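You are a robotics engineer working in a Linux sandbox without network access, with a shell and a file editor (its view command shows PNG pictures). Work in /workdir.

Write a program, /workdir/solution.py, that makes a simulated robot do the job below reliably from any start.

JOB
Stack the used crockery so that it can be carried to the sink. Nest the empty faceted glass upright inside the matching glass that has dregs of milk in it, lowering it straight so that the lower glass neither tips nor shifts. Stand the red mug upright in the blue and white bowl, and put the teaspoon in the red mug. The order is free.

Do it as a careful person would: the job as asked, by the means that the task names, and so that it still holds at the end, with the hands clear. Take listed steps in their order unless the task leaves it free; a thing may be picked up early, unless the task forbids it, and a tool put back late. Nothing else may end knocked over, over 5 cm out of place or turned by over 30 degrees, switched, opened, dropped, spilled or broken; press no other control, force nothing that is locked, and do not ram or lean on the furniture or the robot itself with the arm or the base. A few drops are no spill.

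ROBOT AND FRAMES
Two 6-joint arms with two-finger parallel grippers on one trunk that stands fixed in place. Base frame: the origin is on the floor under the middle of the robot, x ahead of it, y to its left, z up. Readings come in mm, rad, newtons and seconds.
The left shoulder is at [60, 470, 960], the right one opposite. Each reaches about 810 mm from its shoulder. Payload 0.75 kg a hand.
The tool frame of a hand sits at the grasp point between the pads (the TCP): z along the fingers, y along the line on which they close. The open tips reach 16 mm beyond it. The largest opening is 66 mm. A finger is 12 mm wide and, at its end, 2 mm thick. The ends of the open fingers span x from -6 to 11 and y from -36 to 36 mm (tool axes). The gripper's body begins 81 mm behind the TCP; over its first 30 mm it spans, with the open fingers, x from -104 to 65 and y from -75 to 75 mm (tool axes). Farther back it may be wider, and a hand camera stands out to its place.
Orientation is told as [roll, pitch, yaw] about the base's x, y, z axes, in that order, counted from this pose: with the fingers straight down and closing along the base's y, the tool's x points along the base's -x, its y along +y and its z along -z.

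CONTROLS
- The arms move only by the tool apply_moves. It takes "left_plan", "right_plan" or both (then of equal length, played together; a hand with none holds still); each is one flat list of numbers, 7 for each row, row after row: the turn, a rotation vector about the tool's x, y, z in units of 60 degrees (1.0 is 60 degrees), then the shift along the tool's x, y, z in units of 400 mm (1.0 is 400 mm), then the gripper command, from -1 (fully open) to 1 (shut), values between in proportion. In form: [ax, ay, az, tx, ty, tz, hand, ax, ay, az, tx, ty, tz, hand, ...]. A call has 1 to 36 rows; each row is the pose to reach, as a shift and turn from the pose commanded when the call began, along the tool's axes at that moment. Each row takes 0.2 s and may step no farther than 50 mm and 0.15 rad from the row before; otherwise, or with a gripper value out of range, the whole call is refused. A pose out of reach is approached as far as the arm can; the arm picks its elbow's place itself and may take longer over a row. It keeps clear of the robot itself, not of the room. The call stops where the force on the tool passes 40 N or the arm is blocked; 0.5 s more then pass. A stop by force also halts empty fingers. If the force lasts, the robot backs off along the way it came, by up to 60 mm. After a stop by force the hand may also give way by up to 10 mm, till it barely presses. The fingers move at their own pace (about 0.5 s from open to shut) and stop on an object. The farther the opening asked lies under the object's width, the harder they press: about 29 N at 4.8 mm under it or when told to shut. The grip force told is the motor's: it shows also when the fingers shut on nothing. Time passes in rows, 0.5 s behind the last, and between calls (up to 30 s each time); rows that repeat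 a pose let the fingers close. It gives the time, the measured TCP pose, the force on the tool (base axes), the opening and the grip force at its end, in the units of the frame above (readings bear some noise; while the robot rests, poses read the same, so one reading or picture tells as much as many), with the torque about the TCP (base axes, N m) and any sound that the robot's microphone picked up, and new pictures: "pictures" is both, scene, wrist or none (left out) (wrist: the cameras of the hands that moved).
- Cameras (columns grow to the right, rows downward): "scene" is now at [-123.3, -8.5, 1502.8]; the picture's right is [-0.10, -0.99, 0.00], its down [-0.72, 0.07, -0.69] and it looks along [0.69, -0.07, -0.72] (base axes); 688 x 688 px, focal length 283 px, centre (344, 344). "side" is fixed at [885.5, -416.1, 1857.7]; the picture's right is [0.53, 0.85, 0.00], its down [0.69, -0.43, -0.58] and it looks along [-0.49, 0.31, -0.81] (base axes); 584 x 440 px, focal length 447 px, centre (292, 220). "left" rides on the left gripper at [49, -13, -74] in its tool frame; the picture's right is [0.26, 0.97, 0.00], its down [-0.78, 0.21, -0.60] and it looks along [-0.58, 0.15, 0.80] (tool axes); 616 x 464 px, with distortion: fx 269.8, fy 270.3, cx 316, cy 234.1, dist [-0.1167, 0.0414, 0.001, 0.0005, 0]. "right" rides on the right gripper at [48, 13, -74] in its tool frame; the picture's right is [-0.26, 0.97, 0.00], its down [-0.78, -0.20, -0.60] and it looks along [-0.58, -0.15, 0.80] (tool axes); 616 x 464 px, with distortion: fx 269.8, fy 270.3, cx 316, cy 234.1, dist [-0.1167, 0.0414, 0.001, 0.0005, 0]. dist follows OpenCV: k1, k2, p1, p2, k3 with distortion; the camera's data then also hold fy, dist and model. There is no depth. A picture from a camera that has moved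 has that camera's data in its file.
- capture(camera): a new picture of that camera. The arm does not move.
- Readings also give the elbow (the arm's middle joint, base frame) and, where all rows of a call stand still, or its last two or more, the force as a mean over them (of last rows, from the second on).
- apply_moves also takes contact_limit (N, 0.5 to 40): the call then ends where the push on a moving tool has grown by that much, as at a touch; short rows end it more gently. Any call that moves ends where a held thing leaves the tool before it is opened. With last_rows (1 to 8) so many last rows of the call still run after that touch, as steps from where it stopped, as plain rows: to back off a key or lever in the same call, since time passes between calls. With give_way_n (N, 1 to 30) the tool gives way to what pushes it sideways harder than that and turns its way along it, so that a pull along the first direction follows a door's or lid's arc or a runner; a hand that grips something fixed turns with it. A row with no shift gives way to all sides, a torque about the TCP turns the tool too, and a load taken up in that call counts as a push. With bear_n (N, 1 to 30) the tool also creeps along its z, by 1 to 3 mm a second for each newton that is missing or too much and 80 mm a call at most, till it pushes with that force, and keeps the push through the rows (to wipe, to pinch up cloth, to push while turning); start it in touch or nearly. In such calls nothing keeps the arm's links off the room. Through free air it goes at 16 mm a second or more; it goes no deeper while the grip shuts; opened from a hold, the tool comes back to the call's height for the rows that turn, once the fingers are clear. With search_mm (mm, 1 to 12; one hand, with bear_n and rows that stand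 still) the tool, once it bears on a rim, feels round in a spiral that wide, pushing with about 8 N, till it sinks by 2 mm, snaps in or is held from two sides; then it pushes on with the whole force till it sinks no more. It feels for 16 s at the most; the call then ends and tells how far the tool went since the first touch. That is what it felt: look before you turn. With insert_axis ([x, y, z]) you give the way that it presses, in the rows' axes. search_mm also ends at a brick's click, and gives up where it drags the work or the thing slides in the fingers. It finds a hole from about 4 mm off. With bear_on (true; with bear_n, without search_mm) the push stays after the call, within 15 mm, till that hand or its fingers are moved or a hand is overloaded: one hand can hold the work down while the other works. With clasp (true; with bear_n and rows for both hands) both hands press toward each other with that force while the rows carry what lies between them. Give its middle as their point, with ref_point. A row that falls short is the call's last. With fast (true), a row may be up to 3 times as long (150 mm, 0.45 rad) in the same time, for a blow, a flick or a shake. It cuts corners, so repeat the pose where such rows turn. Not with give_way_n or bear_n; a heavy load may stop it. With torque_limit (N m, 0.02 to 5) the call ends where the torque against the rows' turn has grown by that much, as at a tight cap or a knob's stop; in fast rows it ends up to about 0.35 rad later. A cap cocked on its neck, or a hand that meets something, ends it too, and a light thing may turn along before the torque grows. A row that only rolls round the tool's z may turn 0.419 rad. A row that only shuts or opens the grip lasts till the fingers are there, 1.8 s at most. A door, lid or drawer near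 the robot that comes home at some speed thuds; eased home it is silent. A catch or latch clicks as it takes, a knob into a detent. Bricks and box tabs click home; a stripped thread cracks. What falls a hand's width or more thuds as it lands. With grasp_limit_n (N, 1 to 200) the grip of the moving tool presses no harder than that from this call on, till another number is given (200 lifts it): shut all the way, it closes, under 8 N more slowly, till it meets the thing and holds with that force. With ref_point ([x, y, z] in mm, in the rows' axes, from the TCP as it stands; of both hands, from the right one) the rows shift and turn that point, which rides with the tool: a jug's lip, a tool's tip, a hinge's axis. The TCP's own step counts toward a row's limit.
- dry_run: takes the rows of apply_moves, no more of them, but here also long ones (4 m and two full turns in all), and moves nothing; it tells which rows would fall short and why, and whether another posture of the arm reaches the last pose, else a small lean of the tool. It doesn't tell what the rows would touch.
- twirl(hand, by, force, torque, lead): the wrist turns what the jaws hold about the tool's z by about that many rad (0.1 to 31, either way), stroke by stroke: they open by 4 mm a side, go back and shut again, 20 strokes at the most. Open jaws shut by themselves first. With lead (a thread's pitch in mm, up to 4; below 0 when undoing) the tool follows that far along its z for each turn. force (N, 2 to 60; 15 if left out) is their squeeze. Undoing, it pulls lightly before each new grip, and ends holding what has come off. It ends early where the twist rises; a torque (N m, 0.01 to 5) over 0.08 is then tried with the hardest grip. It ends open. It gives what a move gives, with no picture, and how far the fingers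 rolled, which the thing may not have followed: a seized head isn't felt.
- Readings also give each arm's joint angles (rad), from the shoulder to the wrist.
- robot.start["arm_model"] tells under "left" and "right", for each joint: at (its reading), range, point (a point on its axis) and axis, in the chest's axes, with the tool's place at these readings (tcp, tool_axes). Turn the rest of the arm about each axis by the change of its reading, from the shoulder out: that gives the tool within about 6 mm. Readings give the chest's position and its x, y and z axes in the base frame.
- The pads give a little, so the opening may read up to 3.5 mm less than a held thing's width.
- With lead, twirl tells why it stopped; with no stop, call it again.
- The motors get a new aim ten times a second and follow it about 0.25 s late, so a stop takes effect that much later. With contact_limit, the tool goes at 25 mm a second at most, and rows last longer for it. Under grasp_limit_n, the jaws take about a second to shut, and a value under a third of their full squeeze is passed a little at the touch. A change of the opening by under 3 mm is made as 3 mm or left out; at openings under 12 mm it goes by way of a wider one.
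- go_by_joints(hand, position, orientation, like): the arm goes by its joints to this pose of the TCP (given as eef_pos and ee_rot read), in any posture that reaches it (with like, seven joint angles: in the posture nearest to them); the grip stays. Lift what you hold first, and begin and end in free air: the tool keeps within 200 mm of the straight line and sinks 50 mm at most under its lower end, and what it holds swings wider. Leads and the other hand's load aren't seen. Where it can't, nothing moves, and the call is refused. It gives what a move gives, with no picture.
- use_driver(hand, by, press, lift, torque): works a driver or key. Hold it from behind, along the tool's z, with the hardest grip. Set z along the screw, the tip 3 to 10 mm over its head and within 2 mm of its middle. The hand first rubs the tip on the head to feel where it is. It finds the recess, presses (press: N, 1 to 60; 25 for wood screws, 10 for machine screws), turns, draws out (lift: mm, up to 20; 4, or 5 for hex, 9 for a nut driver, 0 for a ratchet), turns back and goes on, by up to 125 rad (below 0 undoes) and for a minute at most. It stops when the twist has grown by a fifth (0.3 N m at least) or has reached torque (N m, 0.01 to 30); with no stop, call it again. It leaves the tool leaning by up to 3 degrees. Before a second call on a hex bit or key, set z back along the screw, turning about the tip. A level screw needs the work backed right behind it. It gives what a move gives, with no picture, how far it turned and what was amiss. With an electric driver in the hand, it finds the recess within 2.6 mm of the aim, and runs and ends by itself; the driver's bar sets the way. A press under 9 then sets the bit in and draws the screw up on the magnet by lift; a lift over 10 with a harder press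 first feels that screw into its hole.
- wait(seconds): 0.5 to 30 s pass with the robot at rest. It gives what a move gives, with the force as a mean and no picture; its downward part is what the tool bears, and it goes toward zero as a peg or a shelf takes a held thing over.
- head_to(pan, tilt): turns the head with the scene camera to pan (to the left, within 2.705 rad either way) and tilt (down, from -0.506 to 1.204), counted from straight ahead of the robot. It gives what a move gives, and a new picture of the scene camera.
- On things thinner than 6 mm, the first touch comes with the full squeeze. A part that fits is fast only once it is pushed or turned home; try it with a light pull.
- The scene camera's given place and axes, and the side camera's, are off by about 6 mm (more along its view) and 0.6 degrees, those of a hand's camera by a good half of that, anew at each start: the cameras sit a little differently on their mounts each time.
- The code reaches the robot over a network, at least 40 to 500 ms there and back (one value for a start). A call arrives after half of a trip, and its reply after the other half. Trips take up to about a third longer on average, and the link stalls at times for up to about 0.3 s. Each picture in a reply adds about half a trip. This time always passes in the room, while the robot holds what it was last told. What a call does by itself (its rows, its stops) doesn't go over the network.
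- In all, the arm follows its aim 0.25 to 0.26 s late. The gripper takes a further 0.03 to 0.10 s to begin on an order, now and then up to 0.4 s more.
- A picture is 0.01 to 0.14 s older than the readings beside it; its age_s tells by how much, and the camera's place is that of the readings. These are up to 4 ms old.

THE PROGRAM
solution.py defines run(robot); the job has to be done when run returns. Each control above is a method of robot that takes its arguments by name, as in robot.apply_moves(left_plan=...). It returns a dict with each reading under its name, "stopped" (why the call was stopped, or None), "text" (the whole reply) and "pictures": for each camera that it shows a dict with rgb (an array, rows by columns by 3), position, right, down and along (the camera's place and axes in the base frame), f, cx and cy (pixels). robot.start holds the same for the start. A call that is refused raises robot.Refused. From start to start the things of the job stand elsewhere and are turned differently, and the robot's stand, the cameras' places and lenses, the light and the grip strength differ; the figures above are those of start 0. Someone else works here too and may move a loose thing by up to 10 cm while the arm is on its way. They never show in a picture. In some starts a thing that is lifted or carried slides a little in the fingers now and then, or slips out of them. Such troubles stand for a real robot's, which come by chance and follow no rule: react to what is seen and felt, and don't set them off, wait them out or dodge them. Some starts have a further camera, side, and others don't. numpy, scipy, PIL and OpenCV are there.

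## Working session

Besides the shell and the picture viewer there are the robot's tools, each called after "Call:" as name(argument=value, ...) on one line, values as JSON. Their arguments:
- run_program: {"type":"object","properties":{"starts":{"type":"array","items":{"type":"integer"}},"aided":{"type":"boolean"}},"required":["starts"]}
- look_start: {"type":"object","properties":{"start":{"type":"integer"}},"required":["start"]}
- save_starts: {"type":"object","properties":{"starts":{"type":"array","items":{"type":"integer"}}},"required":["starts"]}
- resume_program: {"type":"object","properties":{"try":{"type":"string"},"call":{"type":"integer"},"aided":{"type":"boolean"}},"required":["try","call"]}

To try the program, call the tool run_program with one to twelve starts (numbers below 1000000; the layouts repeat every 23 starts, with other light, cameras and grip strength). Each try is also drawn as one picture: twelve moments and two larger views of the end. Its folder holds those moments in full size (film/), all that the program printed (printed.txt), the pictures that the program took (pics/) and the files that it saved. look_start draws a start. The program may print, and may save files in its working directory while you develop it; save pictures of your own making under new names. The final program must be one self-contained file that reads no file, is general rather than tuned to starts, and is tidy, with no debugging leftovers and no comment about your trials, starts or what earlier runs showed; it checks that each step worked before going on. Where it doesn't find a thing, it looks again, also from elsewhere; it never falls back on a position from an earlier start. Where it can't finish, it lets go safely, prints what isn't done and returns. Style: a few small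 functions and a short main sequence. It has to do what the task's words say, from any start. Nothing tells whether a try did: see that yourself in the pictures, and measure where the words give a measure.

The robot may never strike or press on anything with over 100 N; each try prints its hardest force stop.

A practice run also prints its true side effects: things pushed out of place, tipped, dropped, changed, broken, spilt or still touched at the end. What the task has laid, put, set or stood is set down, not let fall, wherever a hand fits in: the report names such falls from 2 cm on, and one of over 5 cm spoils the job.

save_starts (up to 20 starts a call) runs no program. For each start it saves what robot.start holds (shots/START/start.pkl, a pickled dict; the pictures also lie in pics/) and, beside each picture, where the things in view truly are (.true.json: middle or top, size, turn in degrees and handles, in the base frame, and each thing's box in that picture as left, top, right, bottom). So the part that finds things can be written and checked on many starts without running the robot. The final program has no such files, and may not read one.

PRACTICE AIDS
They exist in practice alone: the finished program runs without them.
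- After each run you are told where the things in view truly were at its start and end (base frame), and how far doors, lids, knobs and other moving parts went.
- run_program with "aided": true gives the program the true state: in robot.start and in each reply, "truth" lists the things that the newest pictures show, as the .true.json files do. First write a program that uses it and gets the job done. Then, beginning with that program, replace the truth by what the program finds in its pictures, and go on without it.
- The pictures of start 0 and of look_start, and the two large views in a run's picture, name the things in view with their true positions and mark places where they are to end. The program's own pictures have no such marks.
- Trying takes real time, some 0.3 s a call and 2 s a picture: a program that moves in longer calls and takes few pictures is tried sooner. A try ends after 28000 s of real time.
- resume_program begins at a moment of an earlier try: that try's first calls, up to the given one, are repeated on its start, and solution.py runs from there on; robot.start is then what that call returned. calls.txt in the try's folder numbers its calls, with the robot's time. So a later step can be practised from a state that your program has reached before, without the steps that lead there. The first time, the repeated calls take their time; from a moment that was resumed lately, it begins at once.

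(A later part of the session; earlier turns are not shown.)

```bash
cd /workdir && cat solution.py | sed -n 1,420p
```

```text
"""Stack the used crockery: glass into glass, mug into bowl, teaspoon into mug.

The head camera finds the things roughly. Each hand then works by its own camera, whose true
pose it gets from the grain of the counter, because the arms' readings are some degrees off.
Lengths are in mm, angles in rad, and poses are 4x4 matrices in the base frame.
"""
import itertools
from dataclasses import dataclass

import cv2
import numpy as np
from scipy.optimize import least_squares
from scipy.spatial.transform import Rotation

COUNTER = 920.0
UP = np.array([0.0, 0.0, 1.0])
DEG = np.pi / 180


class Trouble(Exception):
    """A step did not work out."""


# ---------------------------------------------------------------- geometry

def pose(position=(0, 0, 0), turn=(0, 0, 0)):
    """Pose from a position and a rotation vector."""
    T = np.eye(4)
    T[:3, :3] = cv2.Rodrigues(np.array(turn, float))[0]
    T[:3, 3] = position
    return T


def poses_at(points):
    poses = np.tile(np.eye(4), points.shape[:-1] + (1, 1))
    poses[..., :3, 3] = points
    return poses


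def turn_x(angle):
    return pose(turn=(angle, 0, 0))


def turn_y(angle):
    return pose(turn=(0, angle, 0))


def turn_z(angle):
    return pose(turn=(0, 0, angle))


def turns(degrees):
    """Turns about z all the way round, so many degrees apart."""
    return np.array([turn_z(angle * DEG) for angle in range(0, 360, degrees)])


def turn_of(T):
    return Rotation.from_matrix(T[:3, :3]).as_rotvec()


def carry(T, points):
    return np.asarray(points) @ T[:3, :3].T + T[:3, 3]


def carry_all(poses, points):
    """The points as each of these poses carries them."""
    return np.einsum("nij,...j->n...i", poses[:, :3], np.insert(points, 3, 1, axis=-1))


def nudged(T, change):
    """T shifted by change[:3] and turned about its own origin by change[3:] (base axes)."""
    out = pose(turn=change[3:]) @ T
    out[:3, 3] = T[:3, 3] + change[:3]
    return out


def raised(T, height):
    return pose(UP * height) @ T


def difference(T, base):
    """The change that nudges base to T."""
    return np.r_[T[:3, 3] - base[:3, 3], turn_of(T @ inv(base))]


def heading(vector):
    return np.arctan2(vector[1], vector[0])


def is_askew(T):
    return T[2, 2] < np.cos(14 * DEG)


def spokes(count):
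    angles = np.arange(count) * 2 * np.pi / count
    return np.stack([np.cos(angles), np.sin(angles), 0 * angles], -1)


def level_grid(middle, half, height, step):
    """Points of a level square or rectangle; rows run along x and columns along y."""
    x, y = (m + np.arange(-h, h + step / 2, step) for m, h in zip(middle, np.ones(2) * half))
    return np.stack(np.broadcast_arrays(x[:, None], y, height), -1)


inv, norm = np.linalg.inv, np.linalg.norm
FINGERS_DOWN = turn_y(np.pi)


# ---------------------------------------------------------------- arm

UPPER_ARM, FOREARM, WRIST_TO_TCP, ELBOW_OFFSET = 305.9, 300.0, 200.0, 0.1974
WRIST_REACH = 577.0
JOINT_LOW = np.array([-2.0, -1.2, 0.8, -2.9, 0.2, -2.95])
JOINT_HIGH = np.array([2.0, 1.15, 2.75, 2.9, 2.12, 2.95])


def shoulder(side):
    return np.array([60.0, 470.0 if side == "left" else -470.0, 960.0])


def wrist(side, T):
    """Where the wrist is at this tool pose, seen from the shoulder."""
    return T[..., :3, 3] - WRIST_TO_TCP * T[..., :3, 2] - shoulder(side)


def forward(side, joints):
    """Tool pose at six joint angles, counted as on the right arm."""
    pan, lift, elbow, roll, pitch, spin = joints
    return (pose(shoulder(side)) @ turn_z(pan) @ turn_y(lift + ELBOW_OFFSET) @ pose(UP * UPPER_ARM)
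            @ turn_y(elbow - ELBOW_OFFSET) @ pose(UP * FOREARM)
            @ turn_z(roll) @ turn_y(pitch) @ turn_z(spin) @ pose(UP * WRIST_TO_TCP))


def inverse(side, T):
    """Joint angles for a tool pose, or for each in a list; beyond its reach the arm comes out straight."""
    x, y, z = wrist(side, T).T
    cosine = (x * x + y * y + z * z - UPPER_ARM ** 2 - FOREARM ** 2) / (2 * UPPER_ARM * FOREARM)
    pan, bend = np.arctan2(y, x), np.arccos(np.clip(cosine, -1, 1))
    lift = np.arctan2(np.hypot(x, y), z) - np.arctan2(FOREARM * np.sin(bend), UPPER_ARM + FOREARM * cosine)
    M = (Rotation.from_euler("ZY", np.transpose([pan, lift + bend])).inv().as_matrix() @ T[..., :3, :3]).T
    return np.transpose([pan, lift - ELBOW_OFFSET, bend + ELBOW_OFFSET, np.arctan2(M[2, 1], M[2, 0]),
                         np.arccos(np.clip(M[2, 2], -1, 1)), np.arctan2(M[1, 2], -M[0, 2])])


# ---------------------------------------------------------------- pictures

GREY = (1 / 3, 1 / 3, 1 / 3)


class View:
    """A picture, as logarithms of its colours with nan where it is masked, and its camera."""

    def __init__(self, picture):
        self.tone = np.log(picture["rgb"].astype(np.float32) + 10)
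        self.focal = np.array([picture["f"], picture.get("fy", picture["f"])])
        self.centre = np.array([picture["cx"], picture["cy"]]) - 0.5
        self.dist = picture.get("dist", np.zeros(5))
        self.camera = pose(picture["position"])
        axes = np.array([picture["right"], picture["down"], picture["along"]]).T
        self.camera[:3, :3] = Rotation.from_matrix(axes).as_matrix()

    def pixels(self, points):
        x, y, z = np.moveaxis(carry(inv(self.camera), points).astype(np.float32), -1, 0)
        x, y = x / np.maximum(z, 1), y / np.maximum(z, 1)
        k1, k2, p1, p2, k3 = self.dist
        r2 = np.minimum(x * x + y * y, 4)
        gain = 1 + r2 * (k1 + r2 * (k2 + r2 * k3)) + 2 * (p1 * y + p2 * x)
        return np.stack([x * gain + p2 * r2, y * gain + p1 * r2], -1) * self.focal + self.centre

    def sample(self, points, mix=GREY):
        """This mix of the colours, or these columns of mixes, where the points appear."""
        pixels = self.pixels(points).astype(np.float32)
        flat = np.resize(pixels, (pixels.size // 2000 + 1, 1000, 2))
        values = cv2.remap(self.tone, flat, None, cv2.INTER_LINEAR, borderValue=(np.nan,) * 3)
        return values.reshape(-1, 3)[:pixels.size // 2].reshape(pixels.shape[:-1] + (3,)) @ np.float32(mix)

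    def pixel_size(self, point):
        return norm(point - self.camera[:3, 3]) / self.focal[0]

    def behind(self, point, height):
        """Where the line of sight through a point has this height."""
        sight = point - self.camera[:3, 3]
        return point + sight * (height - point[2]) / sight[2]

    def hide(self, points):
        """Mask what lies within the outline of these points."""
        cv2.fillConvexPoly(self.tone, cv2.convexHull(self.pixels(points).astype(np.int32)), (np.nan,) * 3)


def finger_points(gap, slack=0.0, step=6.0):
    """Corners of cuts through both fingers in the tool frame: (finger, cut, corner, xyz)."""
    back = np.arange(-slack, 72, step)
    cuts = [[(3.5 + edge * (5 + flare * b + slack), gap / 2 + thick * b + out, 16 - b)
             for flare, thick, out in ((0.36, 0.08, -slack), (0.2, 0.5, 2 + slack))
             for edge in (-1, 1)] for b in back]
    return np.array([cuts, np.multiply(cuts, (1, -1, 1))])


def hand_view(picture, tool, mount, gap):
    """A hand camera's view with the tool at this pose, and the fingers masked."""
    view = View(picture)
    view.camera = tool @ mount
    for finger in finger_points(gap, slack=1.5):
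        for near, far in zip(finger, finger[1:]):
            view.hide(carry(tool, np.r_[near, far]))
    return view


def calibrate_mount(pictures, mount):
    """The camera's true pose on the hand, from the outline of the wide open fingertips."""
    corners = np.array([(-11.9, 36.5, -12.4), (-1.5, 33.2, 16), (8.8, 33.2, 16), (9, 34.5, 16),
                        (12.2, 46.6, -5.2)])
    edges = [(corners[0], corners[1], (-1, -1, 0)), (corners[1], corners[2], (0, -1, 0)),
             (corners[3], corners[4], (1, 0, 0))]
    outline = np.array([[(a + (b - a) * t + np.multiply(out, s)) * (1, side, 1)
                         for a, b, out in edges for t in np.linspace(0.1, 0.9, 8) for side in (1, -1)]
                        for s in (-0.6, 0.6)])
    views = [View(picture) for picture in pictures]
    for view in views:
        view.camera = mount
    best = np.zeros(3)
    for step, count in ((1.0, 11), (0.25, 5)):
        shifts = best + step * np.array(list(itertools.product(range(-count, count + 1), repeat=3)))
        score = 0
        for view in views:
            inside, outside = view.sample(outline[:, None] - shifts[:, None], np.eye(3))
            score = score + np.minimum(np.nan_to_num(norm(outside - inside, axis=-1)), 0.4).mean(1)
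        best = shifts[np.argmax(score)]
    return pose(best) @ mount


def grain(view, points):
    """The counter's fine grain at a grid of points, and where it can be seen."""
    grey = view.sample(points)
    seen = cv2.erode(np.isfinite(grey).astype(np.uint8), np.ones((7, 7)))
    grey = np.nan_to_num(grey, nan=4.5)
    detail = cv2.GaussianBlur(grey, (0, 0), 0.8) - cv2.GaussianBlur(grey, (0, 0), 3.0)
    return np.clip(detail, -0.08, 0.08), seen


def match_grain(a, b, edge, reach, patch=11):
    """Spots of the counter that both views show, as rays in the frames of their cameras."""
    middle = (a.camera[:3, 3] + b.camera[:3, 3]) / 2
    step = max(a.camera[2, 3] - COUNTER, b.camera[2, 3] - COUNTER) / a.focal[0]
    points = level_grid(middle, 320 * step, COUNTER, step)
    (first, first_seen), (second, second_seen) = grain(a, points), grain(b, points)
    usable = cv2.erode(first_seen & second_seen & (points[..., 0] > edge + 10), np.ones((2 * patch + 1,) * 2))
    wide = patch + int(reach / step)
    pairs = []
    for i, j in itertools.product(range(wide, len(points) - wide, 16), repeat=2):
        if not usable[i, j]:
            continue
        fit = cv2.matchTemplate(second[i - wide:i + wide + 1, j - wide:j + wide + 1],
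                                first[i - patch:i + patch + 1, j - patch:j + patch + 1],
                                cv2.TM_CCOEFF_NORMED)
        u, v = np.unravel_index(fit.argmax(), fit.shape)
        if fit[u, v] > 0.45 and 0 < min(u, v) and max(u, v) < len(fit) - 1:
            shift = np.array([u + peak_offset(*fit[u - 1:u + 2, v]), v + peak_offset(*fit[u, v - 1:v + 2])])
            pairs.append((points[i, j], points[i, j] + np.r_[shift - wide + patch, 0] * step))
    if len(pairs) < 15:
        return None
    pairs = np.array(pairs)
    _, good = cv2.findHomography(pairs[:, 0, :2].copy(), pairs[:, 1, :2].copy(), cv2.RANSAC, 0.7 * step)
    if good is None or good.sum() < 15:
        return None
    pairs = pairs[good.ravel() > 0][::good.sum() // 80 + 1]
    return carry(inv(a.camera), pairs[:, 0]), carry(inv(b.camera), pairs[:, 1])


def peak_offset(before, peak, after):
    return 0.5 * (before - after) / np.minimum(before - 2 * peak + after, -1e-6)


class Survey:
    """An arm's true geometry: the errors of its joints and of its camera's seat are fitted so
    that its pictures agree on the level counter."""

    DOUBT = np.repeat([1.5 * DEG, 2.5 * DEG, 1.5, 0.5 * DEG], 3)

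    def __init__(self, side, mount, edge):
        self.side, self.mount, self.edge = side, mount, edge
        self.errors = np.zeros(12)
        self.views, self.readings, self.matches = [], [], {}

    def tool(self, joints):
        """The true tool pose at these joint readings."""
        return forward(self.side, joints + self.errors[:6]) @ pose(*self.errors[6:].reshape(2, 3))

    def joints(self, tool):
        """The joint readings at this true tool pose."""
        return inverse(self.side, tool @ inv(pose(*self.errors[6:].reshape(2, 3)))) - self.errors[:6]

    def add(self, view, joints):
        """Take in a view and tie it to some earlier ones, as far as they fit."""
        apart = [norm(difference(view.camera, old.camera) * (1, 1, 1, 30, 30, 30)) for old in self.views]
        order = [i for i in np.argsort(apart) if 25 < apart[i] < 300]
        new = len(self.views)
        self.views.append(view)
        self.readings.append(joints)
        for reach in (16, 4) if order else ():
            for old in order[:2] + order[2:][len(order) // 3:][:1]:
                rays = match_grain(self.views[old], view, self.edge, reach)
                if rays is not None:
                    self.matches[old, new] = rays
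            self.adjust()
        while self.matches:
            strains = [np.sqrt(np.mean(off ** 2)) for off in self.misfits(self.errors)[2:]]
            if max(strains) < 1.2:
                break
            del self.matches[list(self.matches)[np.argmax(strains)]]
            self.adjust()

    def misfits(self, errors):
        """How unlikely these errors are in themselves, and how many pixels each match is off."""
        self.errors, parts = errors, []
        tools = [self.tool(joints) for joints in self.readings]
        for view, tool in zip(self.views, tools):
            view.camera = tool @ self.mount
        for (i, j), (rays, seen) in self.matches.items():
            a, b = self.views[i], self.views[j]
            rays = rays @ a.camera[:3, :3].T
            spots = carry(inv(b.camera), a.camera[:3, 3] + rays * (COUNTER - a.camera[2, 3]) / rays[:, 2:])
            parts.append(((spots[:, :2] / spots[:, 2:] - seen[:, :2] / seen[:, 2:]) * b.focal).ravel())
        shift = (tools[0] - forward(self.side, self.readings[0]))[:3, 3]
        return [errors / self.DOUBT, shift / 4] + parts

    def adjust(self):
        fit = least_squares(lambda share: np.concatenate(self.misfits(share * self.DOUBT)),
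                            self.errors / self.DOUBT, max_nfev=5)
        self.misfits(fit.x * self.DOUBT)


# ---------------------------------------------------------------- finding things

@dataclass(frozen=True)
class Ring:
    """A circle that shows on a vessel, so deep under the rim: a dark line of some width, or
    else a step in brightness. One behind opaque walls shows only through a mouth of some radius."""
    radius: float
    mix: tuple
    clear: float
    line: float = 0.0
    depth: float = 0.0
    mouth: float = 0.0

    def contrast(self, view, rims, rays, offsets=0.0):
        """How the circle stands out along these rays, with 1 for clearly and nan for hidden."""
        outward = (rims[..., :3, :3] @ rays[..., None])[..., 0]
        points = rims[..., :3, 3] - self.depth * rims[..., :3, 2] + (self.radius + offsets) * outward
        middle = points.reshape(-1, 3).mean(0)
        across = np.cross(np.cross(rims[..., :3, 2], outward), view.camera[:3, 3] - middle)
        width = max(self.line or 1.2, (1.6 if self.line else 1.2) * view.pixel_size(middle))
        across *= width / norm(across, axis=-1, keepdims=True)
        steps = (-1, -0.25, 0.25, 1) if self.line else (-1, 1)
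        inner, *on, outer = view.sample(np.array([points + s * across for s in steps]), self.mix)
        contrast = (np.minimum(inner, outer) - sum(on) / 2 if self.line else inner - outer) / self.clear
        if self.mouth:
            eye = view.camera[:3, 3] - rims[..., :3, 3]
            height = (eye * rims[..., :3, 2]).sum(-1, keepdims=True)
            entry = eye + (points - view.camera[:3, 3]) * height / (height + self.depth)
            contrast = np.where(norm(entry, axis=-1) < self.mouth, contrast, np.nan)
        return contrast

    def score(self, view, rims):
        """The share of the circle that stands out, for each of these poses of the rim."""
        total = seen = 0
        for spoke in spokes(36):
            contrast = self.contrast(view, rims, spoke)
            total, seen = total + np.nan_to_num(np.clip(contrast, -0.3, 1)), seen + np.isfinite(contrast)
        return total / np.maximum(seen, 18)

    def trace(self, view, rim, reach):
        """Spots within reach of the circle at which it stands out, and how many were looked for."""
        rays, offsets = spokes(90), np.linspace(-reach, reach, 33)
        contrast = cv2.GaussianBlur(self.contrast(view, rim, rays[:, None], offsets[:, None]), (9, 1), 0)
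        seen, peak = np.isfinite(contrast).all(1), np.nan_to_num(contrast).argmax(1)
        found = seen & (np.nan_to_num(contrast).max(1) > 0.4) & (peak > 0) & (peak < 32)
        return carry(rim, rays * (self.radius + offsets[peak, None]) - UP * self.depth)[found], seen.sum()

    def misses(self, view, rim, spots):
        """By how much the lines of sight to these spots miss the circle."""
        back = pose(UP * self.depth) @ inv(rim)
        eye = carry(back, view.camera[:3, 3])
        lines = carry(back, spots) - eye
        return norm(eye - lines * eye[2] / lines[:, 2:], axis=1) - self.radius


def fit_rim(view, rings, rim, doubt):
    """The pose near rim at which the rings fit best, given how far each of its six parts may
    be off, and the share that agrees with it of what shows of the first ring, or of the first two."""
    noise, share = max(1.0, view.pixel_size(rim[:3, 3])), np.zeros(6)

    def moved(share):
        return rim @ pose(*(share * doubt).reshape(2, 3))

    for reach in (4, 2.5, 2):
        traces = [ring.trace(view, moved(share), reach * noise) for ring in rings]

        def misfit(share):
            return np.concatenate([ring.misses(view, moved(share), spots) / noise
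                                   for ring, (spots, _) in zip(rings, traces)] + [2 * share])

        share = least_squares(misfit, share, loss="soft_l1").x
    hits, tries = np.cumsum([((abs(ring.misses(view, moved(share), spots)) < 1.5 * noise).sum(), looked_for)
                             for ring, (spots, looked_for) in zip(rings[:2], traces)], 0).T
    return moved(share), max(hits / np.maximum(tries, 30))


def scattered(doubt, spread, count=3000):
    """Small changes of a pose, from none up to so many times the doubt in its six parts."""
    changes = np.random.default_rng(0).normal(size=(count, 6)) * doubt * np.linspace(0, spread, count)[:, None]
    poses = poses_at(changes[:, :3])
    poses[:, :3, :3] = Rotation.from_rotvec(changes[:, 3:]).as_matrix()
    return poses


GLASS_RIM = Ring(40.4, GREY, 0.17, line=3.0)
GLASS_LEDGE = Ring(36.0, GREY, 0.17, line=2.2, depth=22)
GLASS_FLOOR = Ring(27.3, GREY, 0.15, line=2.0, depth=80)
MILK = Ring(27.0, GREY, 0.5)
```

```bash
cd /workdir && sed -n 420,900p solution.py
```

```text
MILK = Ring(27.0, GREY, 0.5)
MUG_RIM = Ring(38.3, (0, 0.5, 0.5), 0.5)
MUG_FLOOR = Ring(33.7, GREY, -0.15, depth=84.5, mouth=34)
BOWL_RIM = Ring(74.0, (1, 0, 0), 0.5)
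RED, BLUE = (1.7, -0.85, -0.85), (-10, 0, 10)
SHADE_AND_HUE = np.array([(1.92, 1.92, 1.92), (-6.7, 13.4, -6.7)]).T
MILK_LEVEL = COUNTER + 17


def peaks(score, poses, apart, count=12):
    """The highest local peaks of a map of scores, each with its pose."""
    tops = score >= cv2.dilate(score, np.ones((2 * apart + 1,) * 2))
    return sorted(zip(score[tops], poses[tops]), key=lambda peak: -peak[0])[:count]


def spoon_edges():
    """Points on the outlines of the spoon's handle and of its bowl, each with its way outward."""
    x, turn = np.r_[-69, -68.3, -66.5, np.linspace(-63, 19, 13)], np.linspace(2.7, 0, 16)
    half = np.interp(x, (-69, -68.3, -66.5, -63, -50, 10), (0, 2, 3.6, 4.3, 4.1, 2.2))
    x, half = np.array([x, 47 + 23 * np.cos(turn)]), np.array([half, 14.3 * np.sin(turn)])
    points = np.stack([x, half, np.interp(x, (-70, -50, 15, 30, 70), (2.5, 3.5, 13, 10, 9))], -1)
    out = np.cross(UP, np.gradient(points, axis=1))
    out /= norm(out, axis=-1, keepdims=True)
    return [np.concatenate([part, part * (1, -1, 1)], 1) for part in (points, out)]


def sharpness(view, poses, edges, mixes, unseen):
    """How much of each of these outlines shows as a change in these mixes of the colours, for each
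    pose of their thing."""
    points, out = edges
    width = max(0.7, view.pixel_size(poses[0, :3, 3]))
    inside, outside = (view.sample((points + side * width * out) @ poses[:, None, :3, :3].swapaxes(2, 3)
                                   + poses[:, None, None, :3, 3], mixes) for side in (-1, 1))
    return np.nan_to_num(np.minimum(norm(outside - inside, axis=-1), 1), nan=unseen).mean(-1)


def oddness(view, points, step):
    """From 0 to 1, how unlike the counter round it each point of a level grid looks."""
    colours = view.sample(points, np.array([GREY, (-3, 3, 0), (0, 2, -2)]).T)
    seen = np.isfinite(colours).all(-1)
    colours = np.nan_to_num(colours - np.ma.median(np.ma.masked_invalid(colours), 1, keepdims=True).filled(0))
    around = cv2.medianBlur(np.clip(128 + 80 * colours, 0, 255).astype(np.uint8), int(25 / step) * 2 + 1)
    odd = norm(cv2.GaussianBlur(colours, (0, 0), 1.2 / step) - (around - 127.5) / 80, axis=-1)
    return np.where(seen, np.clip(odd / np.median(odd[seen]) / 3 - 0.4, 0, 1), 0.15).astype(np.float32)


def match_spoon(view, middle, reach):
    """Poses round a point at which something like a handle and a bowl lies, the likeliest first."""
    step, half = max(1.5, 0.6 * view.pixel_size(middle)), 100
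    points = level_grid(middle, np.add(reach, half), COUNTER, step)
    odd, size, eye = oddness(view, points, step), int(half / step), view.camera[:3, 3] - middle
    scores = []
    for turn in turns(5):
        score = 1
        for edge, out, depths in zip(*spoon_edges(), ((-2.5, -2), (-9, -5, -2))):
            kernel = np.zeros((2 * size + 1,) * 2, np.float32)
            for offset, weight in [(depth, 1 / len(depths)) for depth in depths] + [(5, -0.5), (7, -0.5)]:
                spots = eye + (carry(turn, edge + offset * out) - eye) * eye[2] / (eye[2] - edge[:, 2:])
                cells = np.clip(np.rint(spots[:, :2].T / step).astype(int), -size, size) + size
                np.add.at(kernel, tuple(cells), weight)
            score = score * np.maximum(cv2.filter2D(odd, -1, kernel), 0)[size:-size, size:-size]
        scores.append(score)
    poses = poses_at(points[size:-size, size:-size]) @ turns(5)[np.argmax(scores, 0)]
    return peaks(np.max(scores, 0), poses, int(40 / step))


def find_edge(view):
    """Where the counter begins: its front is lighter than the cupboard under it."""
    points = level_grid((350, 0), (200, 300), COUNTER - 38, 3)
    rows = np.ma.median(np.ma.masked_invalid(view.sample(points, (0, 0.5, 0.5))), 1)
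    return points[(rows[2:] - rows[:-2]).argmax() + 1, 0, 0]


# ---------------------------------------------------------------- the things

STANDING = np.array([5, 5, 1e-3, 1e-5, 1e-5, 1e-5])
CLOSE_BY = np.array([5, 5, 3, 1e-5, 1e-5, 1e-5])
LOOSE = np.array([4, 4, 3, 4 * DEG, 4 * DEG, 1e-5])
PINCHED = np.array([2, 0.6, 3, 1.5 * DEG, 3 * DEG, 1 * DEG])


@dataclass(eq=False)
class Vessel:
    """A round piece of crockery. Its pose is that of the middle of its rim, with x toward a
    handle; its levels are the rim's heights on the counter and in the vessel that it goes into.
    The fingers pinch so much of its wall, and on its side it lies at so many degrees."""
    name: str
    rings: tuple
    levels: tuple
    tint: tuple = None
    milk: bool = False
    handle: bool = False
    pinch: float = 0.0
    depth: float = 0.0
    lying: float = 90.0
    pose: np.ndarray = None
    gaps, sink, leeway, strip = (1.0, 14.0), 0, 14, 310

    def __post_init__(self):
        self.ring, self.height, self.opaque = self.rings[0], self.levels[0], self.tint is not None
        self.lying_level = (self.ring.radius + 1) * np.sin(self.lying * DEG)
        self.posts = np.array([(0, 0, 0, self.ring.radius + 3)] + [(55, 0, -8, 25)] * self.handle)

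    def outline(self):
        rays = spokes(16)
        body = np.r_[rays * (self.ring.radius + 3), rays * self.ring.radius - UP * self.height]
        return np.r_[body, [(78, 0, -15), (78, 0, -60)]] if self.handle else body

    def is_raised(self, rim):
        return rim[2, 3] > COUNTER + self.height + 7

    def looks_right(self, view, rim):
        """Whether the vessel with this rim has the colour, or the milk or none, that it should."""
        if self.opaque:
            wall = [spokes(36) * (self.ring.radius + 1 - 0.1 * depth) - UP * depth for depth in (0, 3, 10, 25)]
            least = 0.7 if self.ring.score(view, rim) > 0.9 else 1
            return (view.sample(carry(rim, wall), self.tint) > least).any(0).mean() > 0.15
        pool = level_grid(rim[:2, 3], 4 * max(1, view.pixel_size(rim[:3, 3])), MILK_LEVEL, 1.5)
        milk = MILK.score(view, poses_at(pool)).max() > 0.45
        stacked = max(self.ring.score(view, poses_at(pool + UP * rise)).max() for rise in (102, 106)) > 0.4
        return np.isfinite(view.sample(pool)).any() and (milk or stacked) == (self.milk or self.is_raised(rim))

    def candidates(self, view, middle, reach):
        """Poses round a point at which the view shows such a vessel, the likeliest first."""
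        step = max(1.5, 0.7 * view.pixel_size(middle))
        rims = poses_at(level_grid(middle, reach, middle[2], step))
        score = self.ring.score(view, rims)
        if self.milk:
            score += cv2.dilate(MILK.score(view, raised(rims, MILK_LEVEL - middle[2])), np.ones((7, 7)))
        return [rim for _, rim in sorted(peaks(score, rims, int(30 / step)),
                                         key=lambda peak: -peak[0] - 0.35 * self.looks_right(view, peak[1]))]

    def askew_candidates(self, view, middle):
        """The same for a vessel that lies with its mouth toward the camera, or leans in the bowl."""
        half, toward, tops = self.height / 2, heading(view.camera[:3, 3] - middle), []
        level = self.lying_level - half * np.cos(self.lying * DEG)
        rests = list(itertools.product([level], [150], range(-70, 71, 10), [self.lying]))
        if self.opaque:
            rests += itertools.product([self.levels[-1] - half], [60], range(0, 360, 15), range(15, 60, 10))
        for level, reach, yaw, lean in rests:
            rims = (poses_at(level_grid(middle, reach, COUNTER + level, 2.5))
                    @ (turn_z(toward + yaw * DEG) @ turn_y(lean * DEG) @ pose(UP * half)))
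            tops += peaks(self.ring.score(view, rims), rims, 10, count=2)
        tops = sorted(tops, key=lambda peak: -peak[0])[:12]
        rims = [self.best_of(view, rim @ scattered(LOOSE, 2)) for _, rim in tops]
        return sorted(rims, key=lambda rim: -self.score(view, rim))

    def lying_axis(self, view, middle):
        """The pose, with x along its axis, at which the view shows a tinted wall lying, or None."""
        points = level_grid(middle, 150, COUNTER + self.lying_level, 3)
        tinted = cv2.blur(np.float32(view.sample(points, self.tint) > 1), (23, 23))
        axis = pose(points.reshape(-1, 3)[tinted.argmax()])
        rays = np.tile(np.roll(spokes(24), 1, 1), (6, 1))
        along = np.repeat(np.linspace(-0.49, 0.49, 6), 24)[:, None] * (self.height, 0, 0)
        for spread in (2, 0.5, 0.15):
            axes = axis @ scattered((8, 8, 0, 0, 0, 50 * DEG), spread)
            eyes = carry_all(inv(axes), view.camera[:3, 3])
            facing = eyes @ rays.T / norm(eyes[:, 1:], axis=1, keepdims=True)
            on, beside = (view.sample(carry_all(axes, along + rays * (self.ring.radius + out)), self.tint) > 1
                          for out in (0, 6))
            scores = np.average(on, 1, facing > 0.2) - np.average(beside, 1, abs(facing) < 0.3)
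            axis = axes[scores.argmax()]
        return axis if scores.max() > 0.6 else None

    def score(self, view, rims):
        return sum(ring.score(view, rims) for ring in self.rings)

    def best_of(self, view, rims, handicaps=0):
        return rims[np.argmax(self.score(view, rims) - handicaps)]

    def measure(self, view, near, doubt=STANDING):
        """The exact pose close to this one, or None if the view does not show the vessel there."""
        if is_askew(near):
            return self.measure_askew(view, near)
        for level in sorted(self.levels, key=lambda level: abs(COUNTER + level - near[2, 3])):
            if (rim := self.measure_at(view, near, level, doubt)) is not None:
                return rim
        return None

    def measure_at(self, view, near, level, doubt=STANDING):
        loose = level > self.height
        middles = [view.behind(near[:3, 3], COUNTER + level + rise) for rise in ((0, 4, 8) if loose else (0,))]
        rims = np.concatenate([poses_at(level_grid(at, 12, at[2], 1)).reshape(-1, 4, 4) for at in middles])
        rim = rims[self.ring.score(view, rims).argmax()] @ turn_z(heading(near[:, 0]))
        if loose and self.opaque:
            rim = self.best_of(view, rim @ scattered(LOOSE * (0.3, 0.3, 1, 1, 1, 1), 2))
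        rim, agreement = fit_rim(view, self.rings[:2], rim, LOOSE if loose else doubt)
        return rim if agreement > (0.6 if loose or self.handle else 0.45) and self.is_raised(rim) == loose else None

    def measure_askew(self, view, near):
        rim, agreement = fit_rim(view, self.rings, self.best_of(view, near @ scattered(LOOSE, 2.5)), LOOSE)
        if rim[2, 2] < np.cos(68 * DEG):
            rim[:3, 3] = view.behind(rim[:3, 3], COUNTER + self.lying_level)
        lip, within = view.sample(carry(rim, [spokes(36) * self.ring.radius * share for share in (0.95, 0.5)]))
        is_base = self.opaque and (lip < within - 0.3).mean() > 0.45
        return rim if agreement > (0.7 if self.opaque else 0.55) and not is_base else None

    def measure_held(self, view, tool, hold, gap):
        """The vessel's pose in the hand, where it may have slid from this hold; None if it is not there."""
        def best_near(tool):
            rim = self.best_of(view, tool @ scattered(PINCHED, 2.5) @ hold)
            return self.best_of(view, tool @ scattered(PINCHED, 0.7) @ inv(tool) @ rim)

        slides = np.array([0, 7, 14, 21])
        rims = np.array([best_near(raised(tool, -slide)) for slide in slides])
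        rim, agreement = fit_rim(view, self.rings, self.best_of(view, rims, 0.02 * slides), LOOSE)
        return inv(tool) @ rim if agreement > 0.45 else None

    def has_moved(self, view):
        """Whether the little that shows past a load rules out the vessel's place, or fits another far better."""
        ring, level = (MILK, MILK_LEVEL) if self.milk else (self.ring, self.pose[2, 3])
        points = level_grid(self.pose[:2, 3], 102, level, 1.5)
        contrast = ring.contrast(view, poses_at(points)[:, :, None], spokes(90))
        support = np.nansum(np.clip(contrast, -0.3, 1) - 0.2, -1)
        in_place = norm((points - self.pose[:3, 3])[..., :2], axis=-1) < 8
        return support[in_place].max() < max(support.max() - 13, -0.6)

    def turned(self, views, rim):
        """The rim's pose, turned so that its x points to where the views show a handle."""
        if not self.handle:
            return rim
        bow = np.array([(50, 0, -15), (60, 0, -16), (68, 0, -23), (72, 0, -35), (70, 0, -50), (60, 0, -66)])
        rims = rim @ turns(4)
        points = np.array([[carry(T, bow + (0, aside, 0)) for T in rims] for aside in (0, 13, -13)])
        score = 0
        for view in views:
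            on, left, right = np.clip(np.nan_to_num(view.sample(points, self.tint)) - 0.6, 0, 0.6)
            score = score + np.maximum(on - np.maximum(left, right), 0).mean(1)
        return rims[score.argmax()]

    def grasps(self, side):
        """Ways to pinch the wall at the rim, as (cost, tool pose in the vessel's frame). A glass
        has to be held so that the camera sees its floor."""
        for azimuth, facing, tilt in itertools.product(range(-165, 181, 15), (1, -1), range(-40, 51, 10)):
            averted = (facing > 0) == (side == "left")
            if abs(azimuth) > 50 if self.handle else 20 * averted <= tilt <= 40:
                yield (((tilt - 5) / 22) ** 2 + 0.5 * (tilt < 0) + 0.3 * averted,
                       turn_z(azimuth * DEG) @ pose((self.ring.radius, 0, -self.pinch / 2 * np.cos(tilt * DEG)))
                       @ turn_z(facing * np.pi / 2) @ FINGERS_DOWN @ turn_y(tilt * DEG)
                       @ pose((-3.5, 0, self.pinch / 2 - 16)))

    def seats(self, target):
        """Poses at rest in the target."""
        seat = pose((-6.5 * self.handle, 0, COUNTER + self.levels[1]))
        return pose((*target.pose[:2, 3], 0)) @ turns(15) @ seat

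    def is_in(self, view, target):
        """Whether the view shows the vessel upright in the target."""
        rim = self.measure_at(view, self.seats(target)[0], self.levels[1])
        if rim is None or rim[2, 2] < np.cos(9.5 * DEG):
            return False
        self.pose = self.turned([view], rim)
        return True


@dataclass(eq=False)
class Spoon:
    """The teaspoon. Its pose is that of the counter under its middle, with x toward its bowl."""
    pose: np.ndarray = None
    name, height, opaque = "teaspoon", 0.0, True
    gaps, sink, depth, leeway, strip = (0.8, 14.0), 8, -3, 18, 220
    posts = np.array([(-55, 0, 14, 20), (-20, 0, 14, 20), (15, 0, 14, 20), (50, 0, 14, 24)])

    def outline(self):
        return np.array([(x, y * half, z) for x, half in ((-72, 6), (-25, 6), (20, 10), (47, 16), (72, 6))
                         for y in (-1, 1) for z in (0, 14)])

    def looks_right(self, view, T):
        return True

    def candidates(self, view, middle, reach):
        return [T for _, T in match_spoon(view, middle, reach)]

    def measure(self, view, near, doubt=STANDING):
        for spread in (2.5, 0.5):
            poses = near @ scattered((4, 2, 0, 0, 0, 2 * DEG), spread)
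            scores = sharpness(view, poses, spoon_edges(), SHADE_AND_HUE, 0.65)
            near, score = max(zip(poses, scores), key=lambda pair: pair[1].sum())
        return near if (score > (0.78, 0.6)).all() else None

    def measure_held(self, view, tool, hold, gap):
        """The hold as the handle's end shows it; None if the spoon has slid or swung away from this one."""
        if gap < 5.3:  # Held on edge or by the neck, the handle does not show its end.
            return hold
        out = np.r_[spokes(24)[6:19], [(0, 1, 0), (0, -1, 0)] * 4]
        middles = np.r_[[(-65, 0, 3)] * 13, np.linspace((-62, 0, 3), (-50, 0, 3.5), 8)]
        holds = hold @ poses_at(level_grid((0, 0), (7, 2), 0, 1 / 3)).reshape(-1, 4, 4)
        scores = sharpness(view, tool @ holds, np.array([[middles + 4.3 * out], [out]]), 2 * np.eye(3), 0.4)
        return holds[scores.argmax()] if scores.max() > 0.66 else None

    def turned(self, views, T):
        return T

    def grasps(self, side):
        """Ways to pinch the handle by its edges: near its end, best with fingers that lean toward
        the bowl, or at the raised neck, where they may lean to any side."""
        ways = [(-30, 0, 0), (-48, 0, 0), *itertools.product([0], (0, 180), range(-30, 31, 15))]
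        for (along, facing, aside), lean in itertools.product(ways, range(-50, 41, 5)):
            height = 5 * abs(np.sin(lean * DEG)) + AJAR / 2 * abs(np.sin(aside * DEG))
            near_end = ((lean - 25) / 30) ** 2 + 3 * (along < -40)
            yield (near_end if along else 4 + (lean / 40) ** 2 + (aside / 20) ** 2,
                   pose((along, 0, height)) @ turn_z(facing * DEG) @ FINGERS_DOWN @ turn_y(-lean * DEG)
                   @ turn_x(aside * DEG) @ pose((-3.5, 0, -16)))

    def seats(self, target):
        """Poses with the tip on the mug's floor, so steep that the fingers are over its mouth too."""
        return np.concatenate([pose(carry(target.pose, -UP * 45)) @ turns(15) @ pose((11, 0, -44))
                               @ turn_y(pitch * DEG) @ pose((-70, 0, -9)) for pitch in (80, 74)])

    def is_in(self, view, target):
        """Whether the view shows sharp edges in the mug's mouth, besides the edge of its floor."""
        mouth, eye = level_grid((0, 0), 40, 0, 1.0), carry(inv(target.pose), view.camera[:3, 3])
        floor = norm((eye + (mouth - eye) * (1 + MUG_FLOOR.depth / eye[2]))[..., :2], axis=-1)
        grey = view.sample(carry(target.pose, mouth))
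        sharp = abs(cv2.GaussianBlur(grey, (0, 0), 1) - cv2.GaussianBlur(grey, (0, 0), 2)) > 0.045
        return sharp[(norm(mouth, axis=-1) < 31) & (abs(floor - MUG_FLOOR.radius) > 8)].mean() > 0.045


# ---------------------------------------------------------------- hands

WIDE_OPEN, AJAR = 66.0, 28.0
APPROACH = 28.0
CLEAR_OF_ALL = COUNTER + 160
SAG = np.array([0.0, 0.014, -0.002, 0.0, 0.003, 0.0])
SLACK = np.array([0.002, 0.015, 0.006, 0.0025, 0.0035, 0.003])


class Hand:
    """One arm. Its moves take true poses and allow for the slack that friction gives the joints."""

    def __init__(self, robot, side, edge):
        self.robot, self.side, self.reply = robot, side, robot.start
        self.aim, self.opening, self.sag = self.read, WIDE_OPEN, SAG
        self.load = self.grasp = self.hold = None
        self.open_pictures = [robot.start["pictures"][side]]
        self.told_mount = inv(self.read) @ View(self.open_pictures[0]).camera
        self.survey = Survey(side, self.told_mount, edge)

    @property
    def read(self):
        T = pose(self.reply[self.side + "_eef_pos"])
        T[:3, :3] = Rotation.from_euler("xyz", self.reply[self.side + "_ee_rot"]).as_matrix()
        return T @ FINGERS_DOWN

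    @property
    def joints(self):
        return inverse(self.side, self.read)

    @property
    def tool(self):
        return self.survey.tool(self.joints)

    @property
    def gap(self):
        return self.reply[self.side + "_finger_gap"]

    def room(self, T):
        """How far the tightest joint stays from the end of its working range at this pose."""
        joints = self.survey.joints(T)
        return np.minimum(joints - JOINT_LOW, JOINT_HIGH - joints).min(-1)

    def turning(self, start, end):
        """The most that any joint turns between these poses."""
        return abs(self.survey.joints(end) - self.survey.joints(start)).max(-1)

    def within_reach(self, T):
        """The pose, drawn level toward the shoulder as far as the arm's length asks for."""
        x, y, z = wrist(self.side, T).T
        excess = np.maximum(1 - np.sqrt(np.maximum(WRIST_REACH ** 2 - z * z, 0)) / np.hypot(x, y), 0)
        return poses_at(np.transpose(-excess * np.array([x, y, 0 * z]))) @ T

    def send(self, aims):
        """Command these poses in turn, and check that the arm got through them and kept its load."""
        path = [self.aim]
        for aim in aims:
            start, change = path[-1], difference(aim, path[-1])
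            count = int(max(norm(change[:3]) / 45, norm(change[3:]) / 0.145)) + 1
            path += [nudged(start, change * (i + 1) / count) for i in range(count)]
        for first in range(1, len(path), 36):
            rows = inv(self.aim) @ np.array(path[first:first + 36])
            plan = [np.r_[turn_of(row) / (60 * DEG), row[:3, 3] / 400, 1 - 2 * self.opening / WIDE_OPEN]
                    for row in rows]
            try:
                self.reply = self.robot.apply_moves(**{self.side + "_plan": np.ravel(plan).tolist()})
            except self.robot.Refused as refusal:
                raise Trouble(f"the {self.side} arm refuses a move: {refusal}") from None
            self.aim, hitch = self.aim @ rows[-1], self.reply["stopped"]
            if hitch:
                self.aim = self.read
            elif "out of reach" in self.reply["text"]:  # The call ends at the row that falls short.
                self.aim, hitch = forward(self.side, self.joints - self.sag), "fell short of a pose"
            if self.load and not self.load.gaps[0] < self.gap < self.load.gaps[1]:
                lost, self.load, self.sag = self.load, None, SAG
                lost.pose = pose((*(self.tool @ self.hold)[:2, 3], COUNTER + lost.height))
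                raise Trouble(f"the {lost.name} is not between the fingers")
            if hitch:
                raise Trouble(f"the {self.side} arm {hitch}")

    def trailing(self, lag, start, end):
        """How far the joints trail their aim after going from start to end, given how far they did before."""
        weight = np.array([0, 0.03 * end[1], 0, 0, 0, 0])
        return np.clip(lag - 20 * (end - start), self.sag - SLACK, self.sag + SLACK + weight)

    def follow(self, path):
        """Go through these true poses, aiming each joint ahead by as much as it will trail."""
        start = last = self.joints
        lag, aims = last - inverse(self.side, self.aim), []
        for joints in np.minimum([self.survey.joints(T) for T in path], JOINT_HIGH + 0.06):
            lag = self.trailing(lag, last, joints)
            aims += [forward(self.side, q - lag) for q in ([joints] if aims else [last, joints])]
            last = joints
        self.send(aims + aims[-1:])
        self.sag = self.sag + 0.7 * (abs(last - start) > 0.002) * np.clip(self.joints - last, -0.02, 0.02)

    def lowest(self, T):
        """The height of the lowest point of the load, or else of the fingertips, at this pose."""
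        points = carry(self.hold, self.load.outline()) if self.load else [(0, 0, 16)]
        return carry(T, points)[:, 2].min()

    def at_height(self, T, floor):
        return self.within_reach(raised(T, floor - self.lowest(T)))

    def lifted(self, T, floor):
        return self.at_height(T, max(floor, self.lowest(T)))

    def arc(self, target):
        """The tool poses from here to the target if all joints turn evenly."""
        start, end = self.joints, self.survey.joints(target)
        count = int(max(abs(end - start).sum() / 0.14, norm((target - self.tool)[:3, 3]) / 25)) + 1
        return [self.survey.tool(joints) for joints in np.linspace(start, end, count + 1)]

    def route(self, target):
        """That arc, bent so that the load goes straight and leans no more than at its ends."""
        arc = self.arc(target)
        for T, between in zip(arc, np.linspace(arc[0], target, len(arc))):
            T = pose(turn=np.cross(T[:3, :3] @ between[2, :3], UP)) @ T
            yield pose(((between - T) @ self.hold)[:3, 3]) @ T

    def swing(self, target):
        """Move along the arc to a pose, but never lower than at the lower end."""
        target = self.within_reach(target)
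        floor = min(self.lowest(self.tool), self.lowest(target))
        self.follow([self.lifted(T, floor) for T in self.arc(target)[1:]])

    def slide(self, target, step=12.0):
        """Move in a straight line, by so many mm a row."""
        start = self.tool
        change = difference(target, start)
        count = int(max(norm(change[:3]) / step, norm(change[3:]) / 0.05)) + 1
        self.follow([nudged(start, change * (i + 1) / count) for i in range(count)])

    def settle(self, target):
        """Slide to a pose in free air, and correct what is left over."""
        target = self.within_reach(target)
        for _ in range(3):
            self.slide(target)
            if norm(difference(target, self.tool) * (1, 1, 0.5, 80, 80, 40)) < 1.3:
                break

    def lower(self, target):
        """Go straight down toward a pose in ever shorter moves till the hand is borne and stays
        behind, and stop pressing; gives the height over that pose at which it ends."""
        def joints_at(height):
            return self.survey.joints(self.within_reach(raised(target, height)))

        def aim_at(*heights):
            self.send([forward(self.side, joints_at(height) - lag) for height in heights])
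            return (self.tool - target)[2, 3]

        self.slide(raised(self.tool, -6), 3)
        lag, pressed = self.joints - inverse(self.side, self.aim), -6
        height = left = (self.tool - target)[2, 3]
        while left > 1.5 and pressed < (4 if self.load and left < 25 else 7):
            step = np.clip(left / 4.5, 3, 8)
            lag = self.trailing(lag, joints_at(height), joints_at(height - step))
            height -= step
            sunk = left - (left := aim_at(height + step / 2, height, height))
            pressed = 0 if sunk > step / 2 else pressed + step - sunk
        return aim_at(height + pressed) if pressed > 2 else left

    def grip(self, opening):
```

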